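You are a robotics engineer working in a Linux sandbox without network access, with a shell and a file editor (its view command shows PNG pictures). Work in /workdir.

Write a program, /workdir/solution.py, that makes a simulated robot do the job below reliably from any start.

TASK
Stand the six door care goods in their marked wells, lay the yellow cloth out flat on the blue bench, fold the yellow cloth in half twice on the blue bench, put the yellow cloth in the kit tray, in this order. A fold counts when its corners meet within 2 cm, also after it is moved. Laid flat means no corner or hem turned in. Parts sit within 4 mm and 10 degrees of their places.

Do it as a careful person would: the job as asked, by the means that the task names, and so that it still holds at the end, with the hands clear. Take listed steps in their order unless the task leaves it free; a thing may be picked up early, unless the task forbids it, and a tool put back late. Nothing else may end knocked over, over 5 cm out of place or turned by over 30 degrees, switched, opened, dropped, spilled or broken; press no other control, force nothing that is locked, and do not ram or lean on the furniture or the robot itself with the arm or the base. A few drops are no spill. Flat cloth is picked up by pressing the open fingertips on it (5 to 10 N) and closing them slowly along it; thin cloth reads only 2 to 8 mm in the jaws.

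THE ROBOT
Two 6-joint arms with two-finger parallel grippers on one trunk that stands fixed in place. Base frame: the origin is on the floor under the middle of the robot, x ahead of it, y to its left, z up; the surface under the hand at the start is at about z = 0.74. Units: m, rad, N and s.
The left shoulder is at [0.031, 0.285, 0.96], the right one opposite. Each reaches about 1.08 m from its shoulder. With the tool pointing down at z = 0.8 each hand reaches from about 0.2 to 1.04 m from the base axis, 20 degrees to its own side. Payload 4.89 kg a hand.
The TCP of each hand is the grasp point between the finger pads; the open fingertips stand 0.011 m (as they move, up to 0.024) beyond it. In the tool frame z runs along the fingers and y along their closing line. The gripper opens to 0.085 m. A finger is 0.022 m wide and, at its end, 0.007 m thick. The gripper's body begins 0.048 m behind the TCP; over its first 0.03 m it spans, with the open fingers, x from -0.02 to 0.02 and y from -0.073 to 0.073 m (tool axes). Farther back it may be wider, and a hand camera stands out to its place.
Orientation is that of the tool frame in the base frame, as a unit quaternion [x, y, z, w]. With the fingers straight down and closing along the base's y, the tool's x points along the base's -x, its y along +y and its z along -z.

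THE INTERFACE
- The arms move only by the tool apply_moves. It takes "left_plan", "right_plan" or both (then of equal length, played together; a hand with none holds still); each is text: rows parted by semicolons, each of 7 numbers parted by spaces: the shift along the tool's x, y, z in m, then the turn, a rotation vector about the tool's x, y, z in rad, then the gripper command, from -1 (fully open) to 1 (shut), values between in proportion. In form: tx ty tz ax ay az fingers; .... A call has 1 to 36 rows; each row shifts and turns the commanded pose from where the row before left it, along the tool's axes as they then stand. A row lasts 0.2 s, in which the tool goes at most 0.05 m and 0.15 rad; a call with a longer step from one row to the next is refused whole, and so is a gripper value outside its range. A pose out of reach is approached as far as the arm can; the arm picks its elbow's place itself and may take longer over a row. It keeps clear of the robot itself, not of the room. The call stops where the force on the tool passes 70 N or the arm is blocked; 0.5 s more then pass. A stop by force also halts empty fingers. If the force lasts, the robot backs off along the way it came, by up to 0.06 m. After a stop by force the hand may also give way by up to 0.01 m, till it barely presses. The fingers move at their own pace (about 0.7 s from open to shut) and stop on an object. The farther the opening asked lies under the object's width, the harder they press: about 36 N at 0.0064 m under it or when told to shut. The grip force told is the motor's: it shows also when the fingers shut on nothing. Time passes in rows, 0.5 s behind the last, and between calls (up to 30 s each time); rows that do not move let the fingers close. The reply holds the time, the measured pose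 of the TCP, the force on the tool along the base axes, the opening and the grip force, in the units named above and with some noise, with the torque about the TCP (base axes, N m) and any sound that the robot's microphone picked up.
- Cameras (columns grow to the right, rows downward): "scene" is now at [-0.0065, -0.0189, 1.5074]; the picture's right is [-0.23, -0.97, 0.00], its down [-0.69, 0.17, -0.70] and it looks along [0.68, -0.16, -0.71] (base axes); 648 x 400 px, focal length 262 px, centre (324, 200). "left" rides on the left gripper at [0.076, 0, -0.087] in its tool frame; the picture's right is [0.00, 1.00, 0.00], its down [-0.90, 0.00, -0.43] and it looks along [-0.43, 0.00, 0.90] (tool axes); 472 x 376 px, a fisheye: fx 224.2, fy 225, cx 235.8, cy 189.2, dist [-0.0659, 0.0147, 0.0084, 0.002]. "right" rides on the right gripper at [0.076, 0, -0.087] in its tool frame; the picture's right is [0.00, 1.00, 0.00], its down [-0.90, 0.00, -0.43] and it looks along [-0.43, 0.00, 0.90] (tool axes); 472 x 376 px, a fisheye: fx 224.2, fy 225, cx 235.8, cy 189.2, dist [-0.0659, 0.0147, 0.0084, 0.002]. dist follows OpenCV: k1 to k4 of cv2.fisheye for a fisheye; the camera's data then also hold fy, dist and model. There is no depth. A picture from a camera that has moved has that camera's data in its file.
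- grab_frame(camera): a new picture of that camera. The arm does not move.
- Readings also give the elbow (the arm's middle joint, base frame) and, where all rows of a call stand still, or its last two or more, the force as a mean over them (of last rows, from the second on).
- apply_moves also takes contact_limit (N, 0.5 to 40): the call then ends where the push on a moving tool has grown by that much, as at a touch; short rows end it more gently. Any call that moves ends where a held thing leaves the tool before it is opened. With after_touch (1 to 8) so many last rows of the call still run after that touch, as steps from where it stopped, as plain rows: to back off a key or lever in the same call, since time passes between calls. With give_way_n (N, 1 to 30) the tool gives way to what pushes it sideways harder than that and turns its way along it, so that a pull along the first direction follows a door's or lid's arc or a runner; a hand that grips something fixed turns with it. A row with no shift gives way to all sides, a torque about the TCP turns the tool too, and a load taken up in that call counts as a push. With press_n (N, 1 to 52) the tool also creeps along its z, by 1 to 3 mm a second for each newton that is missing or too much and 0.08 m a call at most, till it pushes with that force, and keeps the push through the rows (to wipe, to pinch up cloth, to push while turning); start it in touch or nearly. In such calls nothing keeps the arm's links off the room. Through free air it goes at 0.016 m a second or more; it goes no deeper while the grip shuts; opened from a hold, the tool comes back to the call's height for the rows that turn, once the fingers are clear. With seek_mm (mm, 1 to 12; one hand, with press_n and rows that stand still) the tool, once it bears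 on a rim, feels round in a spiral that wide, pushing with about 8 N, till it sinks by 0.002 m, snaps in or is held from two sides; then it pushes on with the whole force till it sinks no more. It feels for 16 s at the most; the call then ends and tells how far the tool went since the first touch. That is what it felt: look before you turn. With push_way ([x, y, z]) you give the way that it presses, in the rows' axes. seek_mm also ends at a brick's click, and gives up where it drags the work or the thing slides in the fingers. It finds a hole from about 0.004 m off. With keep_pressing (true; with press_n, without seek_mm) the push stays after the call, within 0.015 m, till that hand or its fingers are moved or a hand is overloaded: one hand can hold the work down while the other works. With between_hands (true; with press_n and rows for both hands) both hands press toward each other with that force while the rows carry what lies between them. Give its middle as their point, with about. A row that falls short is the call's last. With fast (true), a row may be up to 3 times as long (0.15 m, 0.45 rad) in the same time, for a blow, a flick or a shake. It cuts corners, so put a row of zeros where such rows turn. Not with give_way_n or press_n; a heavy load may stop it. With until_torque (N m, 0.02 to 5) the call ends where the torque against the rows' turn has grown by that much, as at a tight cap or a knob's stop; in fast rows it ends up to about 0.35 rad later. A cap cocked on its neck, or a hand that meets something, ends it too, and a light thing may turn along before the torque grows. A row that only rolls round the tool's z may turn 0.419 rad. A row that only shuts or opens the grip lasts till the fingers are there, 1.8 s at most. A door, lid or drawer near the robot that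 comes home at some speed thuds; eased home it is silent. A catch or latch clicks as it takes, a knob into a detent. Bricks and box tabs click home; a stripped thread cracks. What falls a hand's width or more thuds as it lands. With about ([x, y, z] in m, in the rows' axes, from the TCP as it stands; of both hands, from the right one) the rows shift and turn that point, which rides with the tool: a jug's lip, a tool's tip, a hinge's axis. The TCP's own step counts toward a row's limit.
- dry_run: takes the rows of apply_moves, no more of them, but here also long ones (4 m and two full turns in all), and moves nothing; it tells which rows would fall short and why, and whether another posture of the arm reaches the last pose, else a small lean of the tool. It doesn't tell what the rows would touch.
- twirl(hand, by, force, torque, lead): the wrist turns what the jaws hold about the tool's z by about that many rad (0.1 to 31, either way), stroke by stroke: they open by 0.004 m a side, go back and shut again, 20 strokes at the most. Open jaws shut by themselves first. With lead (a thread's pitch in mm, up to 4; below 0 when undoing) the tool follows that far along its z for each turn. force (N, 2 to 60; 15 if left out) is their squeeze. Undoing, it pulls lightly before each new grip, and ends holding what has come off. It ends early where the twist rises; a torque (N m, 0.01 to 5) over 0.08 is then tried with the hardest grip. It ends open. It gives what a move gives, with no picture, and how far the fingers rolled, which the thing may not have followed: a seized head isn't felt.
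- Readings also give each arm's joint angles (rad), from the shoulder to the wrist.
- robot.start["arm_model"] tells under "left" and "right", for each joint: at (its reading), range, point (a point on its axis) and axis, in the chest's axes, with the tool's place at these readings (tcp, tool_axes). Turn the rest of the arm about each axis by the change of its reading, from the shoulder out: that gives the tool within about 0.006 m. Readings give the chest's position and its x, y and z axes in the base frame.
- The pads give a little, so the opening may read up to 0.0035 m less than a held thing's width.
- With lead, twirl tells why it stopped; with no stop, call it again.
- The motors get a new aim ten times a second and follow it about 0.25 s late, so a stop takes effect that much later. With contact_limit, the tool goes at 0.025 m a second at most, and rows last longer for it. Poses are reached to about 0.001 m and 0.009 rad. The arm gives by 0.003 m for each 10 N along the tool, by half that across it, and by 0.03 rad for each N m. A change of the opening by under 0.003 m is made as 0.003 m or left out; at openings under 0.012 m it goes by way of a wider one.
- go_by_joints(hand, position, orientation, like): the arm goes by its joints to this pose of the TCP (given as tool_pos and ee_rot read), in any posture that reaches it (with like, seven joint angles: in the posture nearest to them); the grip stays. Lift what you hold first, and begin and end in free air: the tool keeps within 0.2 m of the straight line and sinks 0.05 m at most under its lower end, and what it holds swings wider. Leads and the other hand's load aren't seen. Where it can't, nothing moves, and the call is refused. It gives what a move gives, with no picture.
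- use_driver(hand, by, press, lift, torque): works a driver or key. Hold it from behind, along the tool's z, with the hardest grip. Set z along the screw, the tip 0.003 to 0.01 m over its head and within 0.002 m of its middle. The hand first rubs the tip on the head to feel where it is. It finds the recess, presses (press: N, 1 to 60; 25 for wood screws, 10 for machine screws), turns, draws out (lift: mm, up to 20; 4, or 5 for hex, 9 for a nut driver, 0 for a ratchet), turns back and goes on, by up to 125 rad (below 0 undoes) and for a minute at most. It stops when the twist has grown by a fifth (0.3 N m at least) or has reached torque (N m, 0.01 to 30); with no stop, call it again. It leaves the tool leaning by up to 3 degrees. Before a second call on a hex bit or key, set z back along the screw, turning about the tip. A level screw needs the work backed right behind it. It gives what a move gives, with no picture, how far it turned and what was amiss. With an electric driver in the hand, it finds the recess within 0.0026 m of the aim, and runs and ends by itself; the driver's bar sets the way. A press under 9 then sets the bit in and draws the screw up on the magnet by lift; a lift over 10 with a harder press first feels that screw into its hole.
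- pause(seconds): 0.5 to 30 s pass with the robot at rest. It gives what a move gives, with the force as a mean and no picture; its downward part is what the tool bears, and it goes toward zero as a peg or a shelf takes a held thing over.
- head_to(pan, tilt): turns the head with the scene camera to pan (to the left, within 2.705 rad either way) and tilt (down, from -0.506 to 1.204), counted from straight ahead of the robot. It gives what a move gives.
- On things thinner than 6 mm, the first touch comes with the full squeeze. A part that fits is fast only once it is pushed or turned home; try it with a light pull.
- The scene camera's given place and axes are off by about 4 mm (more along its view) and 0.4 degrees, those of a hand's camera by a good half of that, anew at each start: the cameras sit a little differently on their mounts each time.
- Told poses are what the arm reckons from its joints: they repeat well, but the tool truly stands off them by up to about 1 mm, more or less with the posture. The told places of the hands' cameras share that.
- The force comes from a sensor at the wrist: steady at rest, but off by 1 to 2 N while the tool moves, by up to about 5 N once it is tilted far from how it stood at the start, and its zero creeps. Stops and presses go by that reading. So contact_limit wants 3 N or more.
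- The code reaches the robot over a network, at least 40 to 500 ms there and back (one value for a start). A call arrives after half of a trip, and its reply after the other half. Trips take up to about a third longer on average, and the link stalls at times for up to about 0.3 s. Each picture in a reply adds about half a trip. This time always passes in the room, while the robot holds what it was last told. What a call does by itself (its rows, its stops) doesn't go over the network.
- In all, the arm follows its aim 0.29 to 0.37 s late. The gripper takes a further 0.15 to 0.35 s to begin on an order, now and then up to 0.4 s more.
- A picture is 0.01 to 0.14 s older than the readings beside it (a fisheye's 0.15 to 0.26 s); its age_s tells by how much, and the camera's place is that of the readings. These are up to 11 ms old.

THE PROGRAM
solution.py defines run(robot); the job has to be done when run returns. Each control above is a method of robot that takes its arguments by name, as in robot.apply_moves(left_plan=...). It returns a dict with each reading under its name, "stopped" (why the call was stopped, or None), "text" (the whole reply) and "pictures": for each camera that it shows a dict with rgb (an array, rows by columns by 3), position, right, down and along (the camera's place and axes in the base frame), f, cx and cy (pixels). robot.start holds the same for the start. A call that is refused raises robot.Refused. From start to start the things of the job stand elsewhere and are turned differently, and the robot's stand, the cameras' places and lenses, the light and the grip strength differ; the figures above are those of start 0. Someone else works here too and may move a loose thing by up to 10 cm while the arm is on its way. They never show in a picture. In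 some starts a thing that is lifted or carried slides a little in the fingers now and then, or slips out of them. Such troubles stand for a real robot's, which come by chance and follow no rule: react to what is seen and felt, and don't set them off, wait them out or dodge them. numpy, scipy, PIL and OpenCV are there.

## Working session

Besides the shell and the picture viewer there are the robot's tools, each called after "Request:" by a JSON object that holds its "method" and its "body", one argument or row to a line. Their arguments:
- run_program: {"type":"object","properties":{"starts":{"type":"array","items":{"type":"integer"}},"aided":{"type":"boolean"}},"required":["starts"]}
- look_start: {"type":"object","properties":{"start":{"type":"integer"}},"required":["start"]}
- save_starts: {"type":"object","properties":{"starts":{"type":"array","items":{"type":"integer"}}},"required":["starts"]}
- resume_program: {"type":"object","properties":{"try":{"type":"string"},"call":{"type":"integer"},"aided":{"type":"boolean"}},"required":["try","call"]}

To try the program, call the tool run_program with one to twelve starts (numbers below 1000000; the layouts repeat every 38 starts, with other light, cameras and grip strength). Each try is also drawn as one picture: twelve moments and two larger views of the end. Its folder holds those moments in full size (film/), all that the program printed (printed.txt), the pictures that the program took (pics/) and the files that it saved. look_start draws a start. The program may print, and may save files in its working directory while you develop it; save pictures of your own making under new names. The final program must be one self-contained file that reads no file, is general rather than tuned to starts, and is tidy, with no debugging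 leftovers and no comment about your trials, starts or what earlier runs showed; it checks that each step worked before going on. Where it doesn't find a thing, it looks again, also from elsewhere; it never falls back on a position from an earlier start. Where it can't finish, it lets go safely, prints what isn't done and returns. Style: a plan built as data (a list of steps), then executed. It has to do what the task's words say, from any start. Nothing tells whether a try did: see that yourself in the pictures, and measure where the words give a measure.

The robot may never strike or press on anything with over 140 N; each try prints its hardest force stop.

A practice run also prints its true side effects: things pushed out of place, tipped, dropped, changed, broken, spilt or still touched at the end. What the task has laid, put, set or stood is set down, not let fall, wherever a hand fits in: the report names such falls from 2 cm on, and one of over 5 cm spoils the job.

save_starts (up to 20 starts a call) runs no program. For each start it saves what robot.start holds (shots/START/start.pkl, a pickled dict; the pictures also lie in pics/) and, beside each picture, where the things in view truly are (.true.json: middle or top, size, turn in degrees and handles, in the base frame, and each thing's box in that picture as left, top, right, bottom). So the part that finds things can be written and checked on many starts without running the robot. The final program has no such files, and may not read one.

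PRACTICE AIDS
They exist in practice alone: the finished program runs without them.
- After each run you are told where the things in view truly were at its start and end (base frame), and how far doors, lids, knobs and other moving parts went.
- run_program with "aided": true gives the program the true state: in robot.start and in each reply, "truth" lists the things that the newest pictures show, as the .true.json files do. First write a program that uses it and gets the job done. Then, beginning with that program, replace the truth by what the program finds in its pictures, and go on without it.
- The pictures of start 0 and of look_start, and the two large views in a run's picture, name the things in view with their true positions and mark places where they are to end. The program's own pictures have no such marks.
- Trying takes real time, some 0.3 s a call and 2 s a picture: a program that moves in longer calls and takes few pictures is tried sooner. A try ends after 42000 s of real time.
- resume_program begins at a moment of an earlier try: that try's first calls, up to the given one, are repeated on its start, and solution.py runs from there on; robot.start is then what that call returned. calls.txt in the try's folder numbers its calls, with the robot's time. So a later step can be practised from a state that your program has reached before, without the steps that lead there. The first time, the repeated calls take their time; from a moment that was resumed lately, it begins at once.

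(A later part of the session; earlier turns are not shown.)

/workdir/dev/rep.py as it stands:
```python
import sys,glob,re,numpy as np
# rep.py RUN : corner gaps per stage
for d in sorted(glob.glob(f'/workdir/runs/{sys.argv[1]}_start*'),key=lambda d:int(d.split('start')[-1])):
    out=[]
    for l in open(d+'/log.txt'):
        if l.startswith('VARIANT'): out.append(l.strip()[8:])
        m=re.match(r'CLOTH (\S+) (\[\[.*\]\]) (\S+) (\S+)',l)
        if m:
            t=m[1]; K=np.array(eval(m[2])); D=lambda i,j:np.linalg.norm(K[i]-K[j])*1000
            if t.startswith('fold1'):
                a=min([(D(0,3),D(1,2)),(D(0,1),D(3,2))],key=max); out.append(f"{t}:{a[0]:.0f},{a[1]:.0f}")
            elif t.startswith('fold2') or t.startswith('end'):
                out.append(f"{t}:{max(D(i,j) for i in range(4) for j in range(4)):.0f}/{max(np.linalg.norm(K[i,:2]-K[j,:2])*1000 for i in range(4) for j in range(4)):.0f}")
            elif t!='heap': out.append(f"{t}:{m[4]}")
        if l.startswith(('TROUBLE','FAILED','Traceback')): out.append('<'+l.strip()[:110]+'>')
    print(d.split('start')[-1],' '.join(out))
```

Request:
{"method": "run_program", "body": {
  "starts": [2,4,5,8,10,12,13,21,27,31,34,36],
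  "aided": true
}}

```text
start 2: the program ran to its end; ended at 305 s after 143 calls; force stops 0; side effects: none; picture: runs/019_start2/film.png
truly, at the start (base frame, m): white wax stick middle [0.797, 0.242, 0.767], turned -97.0 degrees; beige wax stick middle [0.739, 0.277, 0.767], turned 25.0 degrees; red wax stick middle [0.671, 0.471, 0.767], turned -143.0 degrees; brown wax stick middle [0.745, 0.168, 0.767], turned -6.0 degrees; door oil bottle middle [0.844, 0.196, 0.78], turned -95.0 degrees; green wax tin middle [0.771, 0.427, 0.757], turned 77.0 degrees; yellow cloth middle [0.795, -0.069, 0.755], its own corners [[0.709, -0.049, 0.741], [0.695, -0.117, 0.749], [0.876, -0.064, 0.741], [0.849, 0.038, 0.748]], 32% lying open; blue bench top [0.84, -0.08, 0.74], turned -90.0 degrees; kit tray top [0.762, -0.33, 0.746], turned -90.0 degrees; kit tray middle [0.795, -0.33, 0.755], turned -90.0 degrees
truly, at the end (base frame, m): beige wax stick middle [0.739, 0.277, 0.767], turned 25.0 degrees; red wax stick middle [0.671, 0.471, 0.767], turned -143.0 degrees; brown wax stick middle [0.745, 0.168, 0.767], turned -6.0 degrees; door oil bottle middle [0.844, 0.196, 0.78], turned -95.0 degrees; green wax tin middle [0.771, 0.427, 0.757], turned 77.0 degrees; yellow cloth middle [0.751, -0.328, 0.749], its own corners [[0.69, -0.394, 0.75], [0.676, -0.381, 0.747], [0.676, -0.405, 0.747], [0.681, -0.398, 0.748]], 28% lying open; blue bench top [0.84, -0.08, 0.74], turned -90.0 degrees; kit tray top [0.763, -0.332, 0.746], turned -91.0 degrees; kit tray middle [0.796, -0.333, 0.755], turned -91.0 degrees; care kit leaflet middle [0.99, 0.298, 0.873], turned -89.0 degrees

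start 4: the program ran to its end; ended at 446 s after 176 calls; force stops 0; side effects: none; picture: runs/019_start4/film.png
truly, at the start (base frame, m): white wax stick middle [0.82, 0.347, 0.767], turned -83.0 degrees; beige wax stick middle [0.751, 0.383, 0.767], turned -8.0 degrees; red wax stick middle [0.736, 0.305, 0.767], turned -149.0 degrees; brown wax stick middle [0.804, 0.265, 0.767], turned -114.0 degrees; door oil bottle middle [0.752, 0.456, 0.78], turned 20.0 degrees; green wax tin middle [0.677, 0.27, 0.757], turned 14.0 degrees; yellow cloth middle [0.811, -0.033, 0.755], its own corners [[0.724, 0.029, 0.741], [0.707, -0.053, 0.749], [0.887, -0.078, 0.741], [0.89, 0.059, 0.741]], 36% lying open; blue bench top [0.84, -0.08, 0.74], turned -90.0 degrees; kit tray top [0.762, -0.33, 0.746], turned -90.0 degrees; care kit leaflet middle [0.954, 0.301, 0.873], turned -91.0 degrees; kit tray middle [0.795, -0.33, 0.755], turned -90.0 degrees
truly, at the end (base frame, m): white wax stick middle [0.82, 0.347, 0.767], turned -83.0 degrees; beige wax stick middle [0.751, 0.383, 0.767], turned -8.0 degrees; red wax stick middle [0.736, 0.305, 0.767], turned -149.0 degrees; door oil bottle middle [0.752, 0.456, 0.78], turned 20.0 degrees; green wax tin middle [0.677, 0.27, 0.757], turned 14.0 degrees; yellow cloth middle [0.754, -0.331, 0.749], its own corners [[0.686, -0.401, 0.75], [0.694, -0.393, 0.756], [0.68, -0.4, 0.747], [0.681, -0.398, 0.749]], 26% lying open; blue bench top [0.84, -0.08, 0.74], turned -90.0 degrees; kit tray top [0.762, -0.331, 0.746], turned -91.0 degrees; kit tray middle [0.795, -0.331, 0.755], turned -91.0 degrees; care kit leaflet middle [0.954, 0.301, 0.873], turned -91.0 degrees

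start 5: the program ran to its end; ended at 282 s after 133 calls; force stops 0; side effects: none; picture: runs/019_start5/film.png
truly, at the start (base frame, m): white wax stick middle [0.793, 0.209, 0.767], turned -104.0 degrees; beige wax stick middle [0.789, 0.348, 0.767], turned -106.0 degrees; red wax stick middle [0.678, 0.265, 0.767], turned 48.0 degrees; brown wax stick middle [0.823, 0.45, 0.767], turned -98.0 degrees; door oil bottle middle [0.838, 0.254, 0.78], turned 2.0 degrees; green wax tin middle [0.717, 0.356, 0.757], turned -126.0 degrees; yellow cloth middle [0.799, -0.073, 0.757], its own corners [[0.697, -0.037, 0.741], [0.706, -0.121, 0.749], [0.876, -0.061, 0.741], [0.825, 0.031, 0.741]], 30% lying open; blue bench top [0.84, -0.08, 0.74], turned -90.0 degrees; kit tray top [0.762, -0.33, 0.746], turned -90.0 degrees; kit tray middle [0.795, -0.33, 0.755], turned -90.0 degrees
truly, at the end (base frame, m): white wax stick middle [0.793, 0.209, 0.767], turned -104.0 degrees; beige wax stick middle [0.789, 0.348, 0.767], turned -106.0 degrees; red wax stick middle [0.678, 0.265, 0.767], turned 48.0 degrees; brown wax stick middle [0.823, 0.45, 0.767], turned -98.0 degrees; green wax tin middle [0.717, 0.356, 0.757], turned -126.0 degrees; yellow cloth middle [0.761, -0.338, 0.749], its own corners [[0.69, -0.399, 0.751], [0.684, -0.401, 0.748], [0.684, -0.402, 0.749], [0.687, -0.402, 0.75]], 26% lying open; blue bench top [0.84, -0.08, 0.74], turned -90.0 degrees; kit tray top [0.763, -0.33, 0.746], turned -90.0 degrees; kit tray middle [0.796, -0.331, 0.755], turned -90.0 degrees; care kit leaflet middle [0.986, 0.307, 0.873], turned -88.0 degrees

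start 8: the program ran to its end; ended at 335 s after 143 calls; force stops 0; side effects: none; picture: runs/019_start8/film.png
truly, at the start (base frame, m): white wax stick middle [0.834, 0.462, 0.767], turned 29.0 degrees; beige wax stick middle [0.702, 0.337, 0.767], turned -79.0 degrees; red wax stick middle [0.672, 0.289, 0.767], turned 105.0 degrees; brown wax stick middle [0.823, 0.19, 0.767], turned 12.0 degrees; door oil bottle middle [0.8, 0.385, 0.78], turned -54.0 degrees; green wax tin middle [0.725, 0.161, 0.757], turned -67.0 degrees; yellow cloth middle [0.853, -0.085, 0.758], its own corners [[0.762, -0.021, 0.748], [0.752, -0.105, 0.745], [0.945, -0.111, 0.741], [0.87, -0.01, 0.745]], 30% lying open; blue bench top [0.84, -0.08, 0.74], turned -90.0 degrees; kit tray top [0.762, -0.33, 0.746], turned -90.0 degrees; care kit leaflet middle [0.985, 0.295, 0.873], turned -92.0 degrees; kit tray middle [0.795, -0.33, 0.755], turned -90.0 degrees
truly, at the end (base frame, m): white wax stick middle [0.834, 0.462, 0.767], turned 29.0 degrees; beige wax stick middle [0.702, 0.337, 0.767], turned -79.0 degrees; red wax stick middle [0.672, 0.289, 0.767], turned 105.0 degrees; brown wax stick middle [0.823, 0.19, 0.767], turned 12.0 degrees; door oil bottle middle [0.8, 0.385, 0.78], turned -54.0 degrees; green wax tin middle [0.725, 0.161, 0.757], turned -67.0 degrees; yellow cloth middle [0.754, -0.334, 0.749], its own corners [[0.686, -0.4, 0.75], [0.683, -0.4, 0.747], [0.68, -0.401, 0.748], [0.686, -0.4, 0.749]], 27% lying open; blue bench top [0.84, -0.08, 0.74], turned -90.0 degrees; kit tray top [0.763, -0.331, 0.746], turned -91.0 degrees; kit tray middle [0.796, -0.331, 0.755], turned -91.0 degrees; care kit leaflet middle [0.985, 0.295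, 0.873], turned -92.0 degrees

start 10: the program ran to its end; ended at 282 s after 137 calls; force stops 0; side effects: none; picture: runs/019_start10/film.png
truly, at the start (base frame, m): white wax stick middle [0.806, 0.315, 0.767], turned 145.0 degrees; beige wax stick middle [0.769, 0.24, 0.767], turned -91.0 degrees; red wax stick middle [0.794, 0.16, 0.767], turned -28.0 degrees; brown wax stick middle [0.762, 0.352, 0.767], turned 165.0 degrees; door oil bottle middle [0.703, 0.177, 0.78], turned -31.0 degrees; green wax tin middle [0.731, 0.41, 0.757], turned 13.0 degrees; yellow cloth middle [0.808, -0.048, 0.755], its own corners [[0.723, 0.003, 0.741], [0.705, -0.078, 0.751], [0.885, -0.07, 0.741], [0.923, 0.024, 0.741]], 31% lying open; blue bench top [0.84, -0.08, 0.74], turned -90.0 degrees; kit tray top [0.762, -0.33, 0.746], turned -90.0 degrees; kit tray middle [0.795, -0.33, 0.755], turned -90.0 degrees; care kit leaflet middle [0.987, 0.3, 0.873], turned -90.0 degrees
truly, at the end (base frame, m): white wax stick middle [0.806, 0.315, 0.767], turned 145.0 degrees; red wax stick middle [0.794, 0.16, 0.767], turned -28.0 degrees; brown wax stick middle [0.762, 0.352, 0.767], turned 165.0 degrees; door oil bottle middle [0.703, 0.177, 0.78], turned -31.0 degrees; green wax tin middle [0.731, 0.41, 0.757], turned 13.0 degrees; yellow cloth middle [0.754, -0.335, 0.749], its own corners [[0.687, -0.397, 0.75], [0.676, -0.397, 0.747], [0.675, -0.398, 0.748], [0.684, -0.398, 0.749]], 26% lying open; blue bench top [0.84, -0.08, 0.74], turned -90.0 degrees; kit tray top [0.762, -0.332, 0.746], turned -91.0 degrees; kit tray middle [0.795, -0.333, 0.755], turned -91.0 degrees; care kit leaflet middle [0.987, 0.3, 0.873], turned -90.0 degrees

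start 12: the program ran to its end; ended at 326 s after 141 calls; force stops 0; side effects: none; picture: runs/019_start12/film.png
truly, at the start (base frame, m): white wax stick middle [0.758, 0.427, 0.767], turned -10.0 degrees; beige wax stick middle [0.708, 0.171, 0.767], turned 99.0 degrees; red wax stick middle [0.846, 0.144, 0.767], turned -57.0 degrees; brown wax stick middle [0.829, 0.437, 0.767], turned -154.0 degrees; door oil bottle middle [0.848, 0.195, 0.78], turned -13.0 degrees; green wax tin middle [0.711, 0.279, 0.757], turned -48.0 degrees; yellow cloth middle [0.838, -0.074, 0.755], its own corners [[0.781, -0.032, 0.741], [0.746, -0.087, 0.75], [0.926, -0.108, 0.741], [0.862, 0.012, 0.741]], 27% lying open; blue bench top [0.84, -0.08, 0.74], turned -90.0 degrees; kit tray top [0.762, -0.33, 0.746], turned -90.0 degrees; kit tray middle [0.795, -0.33, 0.755], turned -90.0 degrees
truly, at the end (base frame, m): white wax stick middle [0.758, 0.427, 0.767], turned -10.0 degrees; beige wax stick middle [0.708, 0.171, 0.767], turned 99.0 degrees; red wax stick middle [0.846, 0.144, 0.767], turned -57.0 degrees; brown wax stick middle [0.829, 0.437, 0.767], turned -154.0 degrees; door oil bottle middle [0.848, 0.195, 0.78], turned -13.0 degrees; green wax tin middle [0.711, 0.279, 0.757], turned -48.0 degrees; yellow cloth middle [0.748, -0.331, 0.749], its own corners [[0.683, -0.391, 0.751], [0.674, -0.394, 0.747], [0.674, -0.396, 0.75], [0.679, -0.396, 0.75]], 26% lying open; blue bench top [0.84, -0.08, 0.74], turned -90.0 degrees; kit tray top [0.763, -0.331, 0.746], turned -91.0 degrees; kit tray middle [0.796, -0.332, 0.755], turned -91.0 degrees; care kit leaflet middle [0.987, 0.3, 0.873], turned -90.0 degrees

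start 13: the program ran to its end; ended at 196 s after 94 calls; force stops 0; side effects: none; picture: runs/019_start13/film.png
truly, at the start (base frame, m): white wax stick middle [0.761, 0.402, 0.767], turned 139.0 degrees; beige wax stick middle [0.81, 0.428, 0.767], turned 87.0 degrees; red wax stick middle [0.682, 0.432, 0.767], turned 37.0 degrees; brown wax stick middle [0.777, 0.187, 0.767], turned -73.0 degrees; door oil bottle middle [0.68, 0.171, 0.78], turned -125.0 degrees; green wax tin middle [0.81, 0.283, 0.757], turned -81.0 degrees; yellow cloth middle [0.832, -0.074, 0.758], its own corners [[0.752, -0.033, 0.741], [0.743, -0.12, 0.75], [0.918, -0.076, 0.741], [0.824, -0.001, 0.741]], 26% lying open; blue bench top [0.84, -0.08, 0.74], turned -90.0 degrees; kit tray top [0.762, -0.33, 0.746], turned -90.0 degrees; kit tray middle [0.795, -0.33, 0.755], turned -90.0 degrees
truly, at the end (base frame, m): white wax stick middle [0.761, 0.402, 0.767], turned 139.0 degrees; beige wax stick middle [0.81, 0.428, 0.767], turned 87.0 degrees; red wax stick middle [0.682, 0.432, 0.767], turned 37.0 degrees; brown wax stick middle [0.777, 0.187, 0.767], turned -73.0 degrees; door oil bottle middle [0.68, 0.171, 0.78], turned -125.0 degrees; green wax tin middle [0.81, 0.283, 0.757], turned -81.0 degrees; yellow cloth middle [0.698, -0.028, 0.744], its own corners [[0.578, -0.119, 0.746], [0.741, 0.028, 0.741], [0.867, -0.112, 0.742], [0.574, -0.13, 0.735]], 57% lying open; blue bench top [0.84, -0.08, 0.74], turned -90.0 degrees; kit tray top [0.764, -0.425, 0.746], turned -88.0 degrees; care kit leaflet middle [0.988, 0.305, 0.873], turned -89.0 degrees

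start 21: the program ran to its end; ended at 263 s after 123 calls; force stops 0; side effects: polishing cloth is still touched; picture: runs/019_start21/film.png
truly, at the start (base frame, m): white wax stick middle [0.797, 0.252, 0.767], turned -62.0 degrees; beige wax stick middle [0.763, 0.301, 0.767], turned 130.0 degrees; red wax stick middle [0.709, 0.142, 0.767], turned 124.0 degrees; brown wax stick middle [0.818, 0.4, 0.767], turned -175.0 degrees; door oil bottle middle [0.663, 0.226, 0.78], turned 128.0 degrees; green wax tin middle [0.833, 0.324, 0.757], turned 124.0 degrees; yellow cloth middle [0.898, -0.076, 0.756], its own corners [[0.82, 0.005, 0.741], [0.789, -0.06, 0.75], [0.973, -0.118, 0.741], [0.972, -0.004, 0.747]], 32% lying open; blue bench top [0.84, -0.08, 0.74], turned -90.0 degrees; kit tray top [0.762, -0.33, 0.746], turned -90.0 degrees; kit tray middle [0.795, -0.33, 0.755], turned -90.0 degrees
truly, at the end (base frame, m): white wax stick middle [0.797, 0.252, 0.767], turned -62.0 degrees; red wax stick middle [0.709, 0.142, 0.767], turned 124.0 degrees; brown wax stick middle [0.818, 0.4, 0.767], turned -175.0 degrees; green wax tin middle [0.833, 0.324, 0.757], turned 124.0 degrees; yellow cloth middle [0.656, -0.099, 0.744], its own corners [[0.595, -0.173, 0.743], [0.584, -0.166, 0.74], [0.586, -0.171, 0.742], [0.592, -0.174, 0.742]], 27% lying open; blue bench top [0.84, -0.08, 0.74], turned -90.0 degrees; kit tray middle [0.795, -0.334, 0.755], turned -91.0 degrees

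start 27: the program ran to its end; ended at 190 s after 88 calls; force stops 0; side effects: none; picture: runs/019_start27/film.png
truly, at the start (base frame, m): white wax stick middle [0.811, 0.25, 0.767], turned -149.0 degrees; beige wax stick middle [0.669, 0.294, 0.767], turned -56.0 degrees; red wax stick middle [0.661, 0.146, 0.767], turned -128.0 degrees; brown wax stick middle [0.736, 0.448, 0.767], turned -40.0 degrees; door oil bottle middle [0.822, 0.178, 0.78], turned 3.0 degrees; green wax tin middle [0.727, 0.149, 0.757], turned -30.0 degrees; yellow cloth middle [0.847, -0.071, 0.757], its own corners [[0.784, 0.017, 0.741], [0.748, -0.043, 0.748], [0.925, -0.131, 0.742], [0.91, -0.011, 0.741]], 30% lying open; blue bench top [0.84, -0.08, 0.74], turned -90.0 degrees; kit tray top [0.762, -0.33, 0.746], turned -90.0 degrees; care kit leaflet middle [0.985, 0.299, 0.873], turned -91.0 degrees; kit tray middle [0.795, -0.33, 0.755], turned -90.0 degrees
truly, at the end (base frame, m): white wax stick middle [0.811, 0.25, 0.767], turned -149.0 degrees; beige wax stick middle [0.669, 0.294, 0.767], turned -56.0 degrees; red wax stick middle [0.661, 0.146, 0.767], turned -128.0 degrees; brown wax stick middle [0.736, 0.448, 0.767], turned -40.0 degrees; door oil bottle middle [0.822, 0.178, 0.78], turned 3.0 degrees; green wax tin middle [0.727, 0.149, 0.757], turned -30.0 degrees; yellow cloth middle [0.697, -0.028, 0.744], its own corners [[0.58, -0.125, 0.744], [0.732, 0.004, 0.741], [0.865, -0.107, 0.744], [0.573, -0.132, 0.734]], 56% lying open; blue bench top [0.84, -0.08, 0.74], turned -90.0 degrees; kit tray top [0.762, -0.425, 0.746], turned -89.0 degrees; care kit leaflet middle [0.985, 0.299, 0.873], turned -91.0 degrees

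start 31: the program ran to its end; ended at 287 s after 141 calls; force stops 0; side effects: none; picture: runs/019_start31/film.png
truly, at the start (base frame, m): white wax stick middle [0.758, 0.448, 0.767], turned 41.0 degrees; beige wax stick middle [0.775, 0.409, 0.767], turned -103.0 degrees; red wax stick middle [0.719, 0.202, 0.767], turned -3.0 degrees; brown wax stick middle [0.855, 0.272, 0.767], turned -145.0 degrees; door oil bottle middle [0.721, 0.34, 0.78], turned 164.0 degrees; green wax tin middle [0.755, 0.135, 0.757], turned 110.0 degrees; yellow cloth middle [0.811, -0.044, 0.757], its own corners [[0.753, 0.03, 0.741], [0.703, -0.043, 0.749], [0.891, -0.089, 0.741], [0.907, 0.017, 0.741]], 30% lying open; blue bench top [0.84, -0.08, 0.74], turned -90.0 degrees; kit tray top [0.762, -0.33, 0.746], turned -90.0 degrees; care kit leaflet middle [0.987, 0.3, 0.873], turned -90.0 degrees; kit tray middle [0.795, -0.33, 0.755], turned -90.0 degrees
truly, at the end (base frame, m): white wax stick middle [0.758, 0.448, 0.767], turned 41.0 degrees; beige wax stick middle [0.775, 0.409, 0.767], turned -103.0 degrees; red wax stick middle [0.719, 0.202, 0.767], turned -3.0 degrees; door oil bottle middle [0.721, 0.34, 0.78], turned 164.0 degrees; green wax tin middle [0.755, 0.135, 0.757], turned 110.0 degrees; yellow cloth middle [0.751, -0.328, 0.749], its own corners [[0.681, -0.39, 0.754], [0.682, -0.399, 0.747], [0.681, -0.397, 0.748], [0.681, -0.392, 0.749]], 26% lying open; blue bench top [0.84, -0.08, 0.74], turned -90.0 degrees; kit tray top [0.763, -0.333, 0.746], turned -91.0 degrees; kit tray middle [0.796, -0.333, 0.755], turned -91.0 degrees; care kit leaflet middle [0.987, 0.3, 0.873], turned -90.0 degrees

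start 34: the program ran to its end; ended at 317 s after 139 calls; force stops 0; side effects: none; picture: runs/019_start34/film.png
truly, at the start (base frame, m): white wax stick middle [0.85, 0.197, 0.767], turned -69.0 degrees; beige wax stick middle [0.775, 0.277, 0.767], turned -51.0 degrees; red wax stick middle [0.781, 0.346, 0.767], turned 54.0 degrees; brown wax stick middle [0.834, 0.407, 0.767], turned -148.0 degrees; door oil bottle middle [0.793, 0.48, 0.78], turned -118.0 degrees; green wax tin middle [0.7, 0.231, 0.757], turned 163.0 degrees; yellow cloth middle [0.838, -0.032, 0.758], its own corners [[0.741, 0.013, 0.746], [0.749, -0.064, 0.756], [0.927, -0.053, 0.741], [0.854, 0.054, 0.741]], 27% lying open; blue bench top [0.84, -0.08, 0.74], turned -90.0 degrees; kit tray top [0.762, -0.33, 0.746], turned -90.0 degrees; kit tray middle [0.795, -0.33, 0.755], turned -90.0 degrees
truly, at the end (base frame, m): white wax stick middle [0.85, 0.197, 0.767], turned -69.0 degrees; beige wax stick middle [0.775, 0.277, 0.767], turned -51.0 degrees; red wax stick middle [0.781, 0.346, 0.767], turned 54.0 degrees; brown wax stick middle [0.834, 0.407, 0.767], turned -148.0 degrees; door oil bottle middle [0.793, 0.48, 0.78], turned -118.0 degrees; green wax tin middle [0.7, 0.231, 0.757], turned 163.0 degrees; yellow cloth middle [0.752, -0.334, 0.749], its own corners [[0.682, -0.399, 0.749], [0.682, -0.402, 0.747], [0.678, -0.4, 0.747], [0.683, -0.4, 0.748]], 26% lying open; blue bench top [0.84, -0.08, 0.74], turned -90.0 degrees; kit tray top [0.763, -0.331, 0.746], turned -91.0 degrees; kit tray middle [0.796, -0.331, 0.755], turned -91.0 degrees; care kit leaflet middle [0.987, 0.3, 0.873], turned -90.0 degrees

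start 36: the program ran to its end; ended at 424 s after 174 calls; force stops 0; side effects: none; picture: runs/019_start36/film.png
truly, at the start (base frame, m): white wax stick middle [0.725, 0.39, 0.767], turned 84.0 degrees; beige wax stick middle [0.661, 0.415, 0.767], turned -130.0 degrees; red wax stick middle [0.844, 0.344, 0.767], turned -139.0 degrees; brown wax stick middle [0.7, 0.229, 0.767], turned -139.0 degrees; door oil bottle middle [0.786, 0.442, 0.78], turned 154.0 degrees; green wax tin middle [0.768, 0.329, 0.757], turned -34.0 degrees; yellow cloth middle [0.875, -0.027, 0.755], its own corners [[0.805, 0.032, 0.741], [0.779, -0.057, 0.75], [0.972, -0.076, 0.741], [0.909, 0.049, 0.742]], 29% lying open; blue bench top [0.84, -0.08, 0.74], turned -90.0 degrees; kit tray top [0.762, -0.33, 0.746], turned -90.0 degrees; kit tray middle [0.795, -0.33, 0.755], turned -90.0 degrees
truly, at the end (base frame, m): white wax stick middle [0.725, 0.39, 0.767], turned 84.0 degrees; beige wax stick middle [0.661, 0.415, 0.767], turned -130.0 degrees; red wax stick middle [0.844, 0.344, 0.767], turned -139.0 degrees; brown wax stick middle [0.7, 0.229, 0.767], turned -139.0 degrees; door oil bottle middle [0.786, 0.442, 0.78], turned 154.0 degrees; green wax tin middle [0.768, 0.329, 0.757], turned -34.0 degrees; yellow cloth middle [0.751, -0.332, 0.749], its own corners [[0.683, -0.402, 0.749], [0.689, -0.398, 0.75], [0.679, -0.402, 0.747], [0.678, -0.401, 0.749]], 26% lying open; blue bench top [0.84, -0.08, 0.74], turned -90.0 degrees; kit tray top [0.763, -0.329, 0.746], turned -91.0 degrees; kit tray middle [0.796, -0.33, 0.755], turned -91.0 degrees; care kit leaflet middle [0.987, 0.3, 0.873], turned -90.0 degrees
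```

```bash
cd /workdir
python dev/rep.py 019; for s in 2 4 5 8 10 12 13 21 27 31 34 36; do echo "-- $s"; sed -n '/== gf1/,/== gf2/p' runs/019_start$s/log.txt | grep -E "^(CLOTH (gbit|gf1|fold1|gdrag)|BELOW|BITES)" | uniq | sed 's/np.float64//g; s/, / /g' | cut -c1-130; done | head -120
```

```text
2 0 drag g0:0.32 r1:0.77 gdrag:0.76 gbit:0.75 r2:0.99 gdrag:0.99 gbit:0.99 gf1:0.56 gf1:0.56 fold1:5,7 gdrag:0.53 gbit:0.52 fold1t:9,10 gbit:0.52 gf2:0.29 gf2:0.29 fold2:24/24 fold2p:24/24 fold2p:24/24 gbit:0.26 end:24/24
4 1 g0:0.36 r1:0.54 gdrag:0.52 gbit:0.54 r2:0.82 r3:0.63 gdrag:0.63 gbit:0.62 r4:0.99 gdrag:0.99 gbit:0.98 gf1:0.52 gf1:0.52 fold1:10,2 gbit:0.51 fold1t:12,5 gbit:0.5 gf2:0.28 gf2:0.28 fold2:17/15 fold2p:16/14 fold2p:20/13 gbit:0.26 end:18/16
5 2 g0:0.3 r1:0.72 gdrag:0.76 gbit:0.76 r2:0.98 gdrag:1.0 gbit:1.0 gf1:0.52 gf1:0.52 fold1:4,12 gbit:0.51 fold1t:8,10 gbit:0.51 gf2:0.27 gf2:0.27 fold2:9/8 fold2p:8/8 gbit:0.26 end:7/7
8 3 drag g0:0.3 r1:0.8 gdrag:0.81 gbit:0.81 r2:0.98 gdrag:0.98 gbit:0.98 gf1:0.52 gf1:0.52 fold1:3,7 gdrag:0.51 gbit:0.51 fold1t:5,9 gbit:0.51 gf2:0.27 gf2:0.27 fold2:6/5 fold2p:7/6 fold2p:5/4 gbit:0.26 end:6/6
10 4 g0:0.31 r1:0.7 gdrag:0.7 gbit:0.72 r2:0.99 gdrag:0.99 gbit:0.99 gf1:0.52 gf1:0.52 fold1:5,8 gbit:0.51 fold1t:8,9 gbit:0.51 gf2:0.27 gf2:0.27 fold2:10/9 fold2p:9/9 fold2p:9/9 gbit:0.26 end:12/12
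12 5 g0:0.27 r1:0.63 gdrag:0.61 gbit:0.63 r2:0.99 gdrag:0.97 gbit:0.97 gf1:0.53 gf1:0.53 fold1:5,12 gbit:0.51 fold1t:11,12 gbit:0.51 gf2:0.27 gf2:0.27 fold2:9/9 fold2p:9/9 fold2p:13/8 gbit:0.26 end:10/10
13 6 drag g0:0.26 r1:0.59 gdrag:0.56 gbit:0.59 r2:0.99 gdrag:1.0 gbit:0.99 gf1:0.56 gf1:0.56 fold1:5,16 gdrag:0.53 gbit:0.51 fold1t:16,188 <FAILED fold came open> gfail:0.57
21 7 g0:0.32 r1:0.79 gdrag:0.81 gbit:0.8 r2:0.99 gdrag:0.98 gbit:0.98 gf1:0.52 gf1:0.52 fold1:4,25 gbit:0.52 fold1t:4,25 gbit:0.5 gf2:0.28 gf2:0.28 fold2:13/13 fold2p:13/12 <FAILED a hand has no cloth> gfail:0.27
27 8 g0:0.3 r1:0.63 gdrag:0.65 gbit:0.68 r2:0.98 gdrag:0.99 gbit:0.99 gf1:0.52 gf1:0.52 fold1:5,18 gbit:0.5 fold1t:14,173 <FAILED fold came open> gfail:0.56
31 9 g0:0.3 r1:0.72 gdrag:0.79 gbit:0.79 r2:0.99 gdrag:1.0 gbit:0.98 gf1:0.52 gf1:0.52 fold1:2,5 gbit:0.5 fold1t:11,6 gbit:0.51 gf2:0.27 gf2:0.27 fold2:12/11 fold2p:12/11 fold2p:12/11 gbit:0.25 end:11/9
34 10 g0:0.27 r1:0.64 gdrag:0.63 gbit:0.64 r2:0.97 gdrag:0.99 gbit:1.0 gf1:0.53 gf1:0.53 fold1:2,11 gbit:0.52 fold1t:11,11 gbit:0.51 gf2:0.28 gf2:0.28 fold2:7/6 fold2p:7/6 fold2p:7/7 gbit:0.25 end:5/5
36 11 g0:0.29 r1:0.55 gdrag:0.57 gbit:0.58 r2:0.84 r3:0.65 gdrag:0.65 gbit:0.65 r4:0.98 gdrag:0.99 gbit:0.98 gf1:0.52 gf1:0.52 fold1:4,12 gbit:0.5 fold1t:9,9 gbit:0.5 gf2:0.3 gf2:0.3 fold2:9/9 fold2p:9/9 fold2p:11/9 gbit:0.25 end:11/11
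-- 2
CLOTH gdrag [[0.582 0.053 0.729] [0.577 -0.232 0.738] [0.873 -0.234 0.741] [0.87 0.06 0.742]] 0.745 0.99
BITES [0.0089 0.0089] ((0.5868594120861892) (-0.0850656128828868))
CLOTH gbit [[0.579 0.053 0.754] [0.58 -0.232 0.754] [0.873 -0.234 0.741] [0.87 0.06 0.742]] 0.754 0.99
CLOTH gf1 [[0.644 0.047 0.805] [0.645 -0.238 0.806] [0.601 -0.245 0.741] [0.602 0.051 0.741]] 0.806 0.56
BELOW [0.603 0.053] due [0.602 0.056]
CLOTH gf1 [[0.644 0.047 0.804] [0.645 -0.238 0.806] [0.601 -0.245 0.741] [0.602 0.051 0.741]] 0.806 0.56
BELOW [ 0.602 -0.243] due [ 0.602 -0.236]
CLOTH fold1 [[0.603 0.046 0.742] [0.605 -0.242 0.742] [0.599 -0.245 0.741] [0.602 0.051 0.741]] 0.752 0.53
CLOTH gdrag [[0.577 0.045 0.736] [0.581 -0.242 0.741] [0.578 -0.245 0.732] [0.577 0.051 0.734]] 0.752 0.53
BITES [0.0142 0.0142] ((0.5948594120861891) (-0.09581057971890826))
CLOTH gbit [[0.582 0.044 0.761] [0.586 -0.24 0.76] [0.582 -0.242 0.762] [0.582 0.048 0.761]] 0.762 0.52
CLOTH fold1t [[0.578 -0.119 0.738] [0.865 -0.118 0.742] [0.871 -0.126 0.741] [0.577 -0.127 0.735]] 0.754 0.53
-- 4
CLOTH gdrag [[0.87 0.054 0.742] [0.579 0.046 0.747] [0.577 -0.24 0.735] [0.869 -0.24 0.745]] 0.747 0.99
BITES [0.0089 0.0089] ((0.5868594120861892) (-0.09249532727504498))
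CLOTH gbit [[0.87 0.054 0.742] [0.58 0.049 0.753] [0.579 -0.24 0.754] [0.869 -0.24 0.745]] 0.754 0.98
CLOTH gf1 [[0.579 0.058 0.738] [0.619 0.05 0.805] [0.618 -0.238 0.804] [0.579 -0.238 0.735]] 0.807 0.52
BELOW [0.581 0.059] due [0.576 0.056]
CLOTH gf1 [[0.579 0.058 0.738] [0.619 0.05 0.805] [0.618 -0.238 0.804] [0.579 -0.238 0.735]] 0.807 0.52
BELOW [ 0.576 -0.239] due [ 0.576 -0.236]
CLOTH fold1 [[0.579 0.058 0.737] [0.582 0.053 0.745] [0.578 -0.237 0.736] [0.578 -0.238 0.734]] 0.75 0.52
BITES [0.0096 0.0141] ((0.5948594120861891) (-0.09046881781300349))
CLOTH gbit [[0.583 0.056 0.76] [0.586 0.052 0.759] [0.582 -0.236 0.761] [0.582 -0.236 0.76]] 0.761 0.51
CLOTH fold1t [[0.573 -0.126 0.74] [0.573 -0.115 0.744] [0.865 -0.124 0.742] [0.869 -0.126 0.741]] 0.754 0.52
-- 5
CLOTH gdrag [[0.583 0.054 0.729] [0.578 -0.227 0.738] [0.874 -0.234 0.741] [0.871 0.059 0.741]] 0.746 1.0
BITES [0.0089 0.0089] ((0.5868594120861892) (-0.08453288831790774))
CLOTH gbit [[0.582 0.055 0.753] [0.581 -0.229 0.753] [0.874 -0.234 0.741] [0.871 0.059 0.741]] 0.754 1.0
CLOTH gf1 [[0.621 0.047 0.804] [0.619 -0.233 0.805] [0.579 -0.246 0.734] [0.577 0.049 0.737]] 0.805 0.52
BELOW [0.577 0.049] due [0.576 0.056]
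CLOTH gf1 [[0.621 0.047 0.804] [0.619 -0.233 0.805] [0.579 -0.246 0.734] [0.577 0.049 0.737]] 0.805 0.52
BELOW [ 0.58  -0.246] due [ 0.576 -0.236]
CLOTH fold1 [[0.58 0.046 0.736] [0.581 -0.241 0.741] [0.579 -0.246 0.73] [0.578 0.049 0.734]] 0.752 0.52
BITES [0.0139 0.0148] ((0.5948594120861891) (-0.09604238541709302))
CLOTH gbit [[0.584 0.045 0.761] [0.586 -0.24 0.76] [0.581 -0.243 0.762] [0.583 0.047 0.761]] 0.762 0.51
CLOTH fold1t [[0.574 -0.12 0.741] [0.863 -0.121 0.742] [0.87 -0.128 0.741] [0.574 -0.128 0.739]] 0.753 0.52
-- 8
CLOTH gdrag [[0.587 0.056 0.727] [0.577 -0.227 0.742] [0.872 -0.237 0.741] [0.868 0.058 0.741]] 0.746 0.98
BITES [0.0089 0.0089] ((0.5868594120861892) (-0.08760356213561367))
CLOTH gbit [[0.591 0.054 0.746] [0.582 -0.229 0.753] [0.872 -0.237 0.741] [0.868 0.058 0.741]] 0.756 0.98
CLOTH gf1 [[0.66 0.048 0.798] [0.646 -0.23 0.804] [0.603 -0.246 0.741] [0.603 0.051 0.741]] 0.805 0.52
BELOW [0.603 0.051] due [0.602 0.056]
CLOTH gf1 [[0.66 0.048 0.798] [0.646 -0.23 0.804] [0.603 -0.246 0.741] [0.603 0.051 0.741]] 0.805 0.52
BELOW [ 0.602 -0.243] due [ 0.602 -0.236]
CLOTH fold1 [[0.606 0.05 0.742] [0.604 -0.239 0.742] [0.603 -0.246 0.741] [0.603 0.051 0.741]] 0.75 0.53
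CLOTH gdrag [[0.578 0.048 0.732] [0.578 -0.238 0.74] [0.578 -0.246 0.737] [0.577 0.049 0.729]] 0.749 0.51
BITES [0.0142 0.0142] ((0.5948594120861891) (-0.09803189082180981))
CLOTH gbit [[0.579 0.046 0.763] [0.582 -0.235 0.762] [0.583 -0.243 0.761] [0.58 0.046 0.762]] 0.764 0.51
CLOTH fold1t [[0.573 -0.123 0.734] [0.86 -0.121 0.742] [0.869 -0.121 0.741] [0.575 -0.128 0.733]] 0.748 0.51
-- 10
CLOTH gdrag [[0.581 0.055 0.732] [0.58 -0.229 0.73] [0.873 -0.232 0.741] [0.87 0.062 0.741]] 0.745 0.99
BITES [0.0089 0.0089] ((0.5868594120861892) (-0.08652133906930612))
CLOTH gbit [[0.58 0.055 0.754] [0.579 -0.229 0.753] [0.873 -0.232 0.741] [0.87 0.062 0.741]] 0.754 0.99
CLOTH gf1 [[0.618 0.05 0.806] [0.619 -0.232 0.805] [0.578 -0.239 0.732] [0.577 0.057 0.737]] 0.806 0.52
BELOW [0.581 0.059] due [0.576 0.056]
CLOTH gf1 [[0.618 0.05 0.806] [0.619 -0.232 0.805] [0.578 -0.239 0.732] [0.577 0.057 0.737]] 0.806 0.52
BELOW [ 0.574 -0.242] due [ 0.576 -0.236]
CLOTH fold1 [[0.581 0.054 0.738] [0.58 -0.235 0.738] [0.577 -0.239 0.732] [0.578 0.057 0.736]] 0.751 0.52
BITES [0.0127 0.0142] ((0.5948594120861891) (-0.09271294243847272))
CLOTH gbit [[0.585 0.053 0.76] [0.582 -0.233 0.761] [0.58 -0.236 0.761] [0.583 0.054 0.761]] 0.761 0.51
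CLOTH fold1t [[0.573 -0.119 0.733] [0.862 -0.122 0.742] [0.867 -0.129 0.741] [0.575 -0.127 0.733]] 0.753 0.52
-- 12
CLOTH gdrag [[0.579 0.053 0.731] [0.576 -0.224 0.738] [0.871 -0.231 0.741] [0.867 0.062 0.741]] 0.745 0.97
BITES [0.0089 0.0089] ((0.5868594120861892) (-0.08486771855543286))
CLOTH gbit [[0.579 0.053 0.754] [0.581 -0.229 0.753] [0.871 -0.231 0.741] [0.867 0.062 0.741]] 0.754 0.97
CLOTH gf1 [[0.617 0.046 0.805] [0.619 -0.233 0.805] [0.578 -0.243 0.735] [0.579 0.053 0.738]] 0.806 0.53
BELOW [0.583 0.055] due [0.576 0.056]
CLOTH gf1 [[0.617 0.046 0.805] [0.619 -0.233 0.805] [0.578 -0.243 0.735] [0.579 0.053 0.738]] 0.805 0.53
BELOW [ 0.578 -0.245] due [ 0.576 -0.236]
CLOTH fold1 [[0.583 0.05 0.74] [0.581 -0.237 0.742] [0.577 -0.243 0.733] [0.579 0.052 0.738]] 0.751 0.53
BITES [0.0109 0.0113] ((0.5948594120861891) (-0.09635802962124593))
CLOTH gbit [[0.59 0.049 0.757] [0.583 -0.235 0.761] [0.58 -0.239 0.762] [0.588 0.05 0.758]] 0.762 0.51
CLOTH fold1t [[0.573 -0.111 0.736] [0.859 -0.122 0.746] [0.868 -0.129 0.741] [0.574 -0.122 0.734]] 0.753 0.51
-- 13
CLOTH gdrag [[0.581 0.066 0.732] [0.583 -0.221 0.737] [0.877 -0.223 0.741] [0.87 0.068 0.741]] 0.745 1.0
BITES [0.0089 0.0089] ((0.5868594120861892) (-0.07504259660119504))
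CLOTH gbit [[0.581 0.065 0.753] [0.587 -0.223 0.752] [0.877 -0.223 0.741] [0.87 0.068 0.741]] 0.754 0.99
CLOTH gf1 [[0.644 0.05 0.805] [0.655 -0.237 0.801] [0.601 -0.241 0.741] [0.603 0.052 0.741]] 0.805 0.56
BELOW [0.603 0.05 ] due [0.602 0.056]
CLOTH gf1 [[0.644 0.05 0.805] [0.655 -0.237 0.801] [0.601 -0.241 0.741] [0.603 0.052 0.741]] 0.805 0.56
BELOW [ 0.604 -0.238] due [ 0.602 -0.236]
CLOTH fold1 [[0.603 0.047 0.742] [0.616 -0.242 0.745] [0.6 -0.241 0.742] [0.603 0.052 0.741]] 0.754 0.53
CLOTH gdrag [[0.577 0.046 0.738] [0.592 -0.241 0.745] [0.576 -0.24 0.736] [0.577 0.051 0.736]] 0.755 0.53
BITES [0.0142 0.0142] ((0.5948594120861891) (-0.09366632645522893))
CLOTH gbit [[0.584 0.047 0.76] [0.602 -0.241 0.76] [0.591 -0.24 0.758] [0.584 0.05 0.76]] 0.76 0.51
CLOTH fold1t [[0.578 -0.119 0.746] [0.741 0.028 0.741] [0.867 -0.112 0.742] [0.574 -0.13 0.735]] 0.769 0.57
-- 21
CLOTH gdrag [[0.583 0.057 0.728] [0.594 -0.223 0.751] [0.877 -0.232 0.741] [0.87 0.063 0.741]] 0.751 0.98
BITES [0.0089 0.0089] ((0.5868594120861892) (-0.08460114897741047))
CLOTH gbit [[0.579 0.056 0.754] [0.597 -0.22 0.746] [0.877 -0.232 0.741] [0.87 0.063 0.741]] 0.754 0.98
CLOTH gf1 [[0.617 0.052 0.805] [0.634 -0.226 0.798] [0.578 -0.241 0.735] [0.579 0.055 0.738]] 0.805 0.52
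BELOW [0.578 0.052] due [0.576 0.056]
CLOTH gf1 [[0.617 0.052 0.805] [0.634 -0.226 0.798] [0.578 -0.241 0.735] [0.579 0.055 0.738]] 0.805 0.52
BELOW [ 0.577 -0.243] due [ 0.576 -0.236]
CLOTH fold1 [[0.579 0.05 0.736] [0.595 -0.231 0.749] [0.578 -0.241 0.733] [0.58 0.054 0.735]] 0.751 0.53
BITES [0.0158 0.0176] ((0.5948594120861891) (-0.09192430910870521))
CLOTH gbit [[0.582 0.048 0.761] [0.6 -0.229 0.753] [0.581 -0.239 0.761] [0.584 0.052 0.759]] 0.761 0.52
CLOTH fold1t [[0.579 -0.119 0.74] [0.859 -0.105 0.749] [0.871 -0.126 0.741] [0.577 -0.122 0.738]] 0.752 0.52
-- 27
CLOTH gdrag [[0.586 0.055 0.728] [0.581 -0.23 0.747] [0.876 -0.234 0.741] [0.869 0.06 0.741]] 0.749 0.99
BITES [0.0089 0.0089] ((0.5868594120861892) (-0.08877501218123586))
CLOTH gbit [[0.592 0.053 0.746] [0.584 -0.23 0.752] [0.876 -0.234 0.741] [0.869 0.06 0.741]] 0.757 0.99
CLOTH gf1 [[0.632 0.049 0.799] [0.624 -0.231 0.801] [0.578 -0.247 0.738] [0.576 0.049 0.736]] 0.805 0.52
BELOW [0.574 0.049] due [0.576 0.056]
CLOTH gf1 [[0.632 0.049 0.799] [0.624 -0.231 0.801] [0.578 -0.247 0.738] [0.576 0.049 0.736]] 0.805 0.52
BELOW [ 0.578 -0.248] due [ 0.576 -0.236]
CLOTH fold1 [[0.58 0.045 0.734] [0.583 -0.242 0.75] [0.577 -0.247 0.734] [0.578 0.048 0.731]] 0.751 0.51
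BITES [0.0129 0.0119] ((0.5948594120861891) (-0.09939002880555252))
CLOTH gbit [[0.581 0.041 0.762] [0.597 -0.24 0.756] [0.599 -0.242 0.754] [0.581 0.044 0.762]] 0.763 0.5
CLOTH fold1t [[0.58 -0.125 0.744] [0.732 0.004 0.741] [0.865 -0.107 0.744] [0.573 -0.132 0.734]] 0.772 0.56
-- 31
CLOTH gdrag [[0.583 0.065 0.728] [0.577 -0.224 0.732] [0.871 -0.227 0.741] [0.868 0.066 0.741]] 0.745 1.0
BITES [0.0089 0.0089] ((0.5868594120861892) (-0.08315875959740719))
CLOTH gbit [[0.588 0.065 0.75] [0.578 -0.225 0.754] [0.871 -0.227 0.741] [0.868 0.066 0.741]] 0.755 0.98
CLOTH gf1 [[0.628 0.057 0.799] [0.616 -0.231 0.807] [0.577 -0.238 0.733] [0.578 0.057 0.741]] 0.807 0.52
BELOW [0.581 0.056] due [0.576 0.056]
CLOTH gf1 [[0.628 0.057 0.8] [0.616 -0.231 0.807] [0.577 -0.238 0.733] [0.578 0.057 0.741]] 0.807 0.52
BELOW [ 0.575 -0.243] due [ 0.576 -0.236]
CLOTH fold1 [[0.58 0.056 0.738] [0.577 -0.234 0.735] [0.576 -0.238 0.732] [0.579 0.057 0.737]] 0.748 0.51
```

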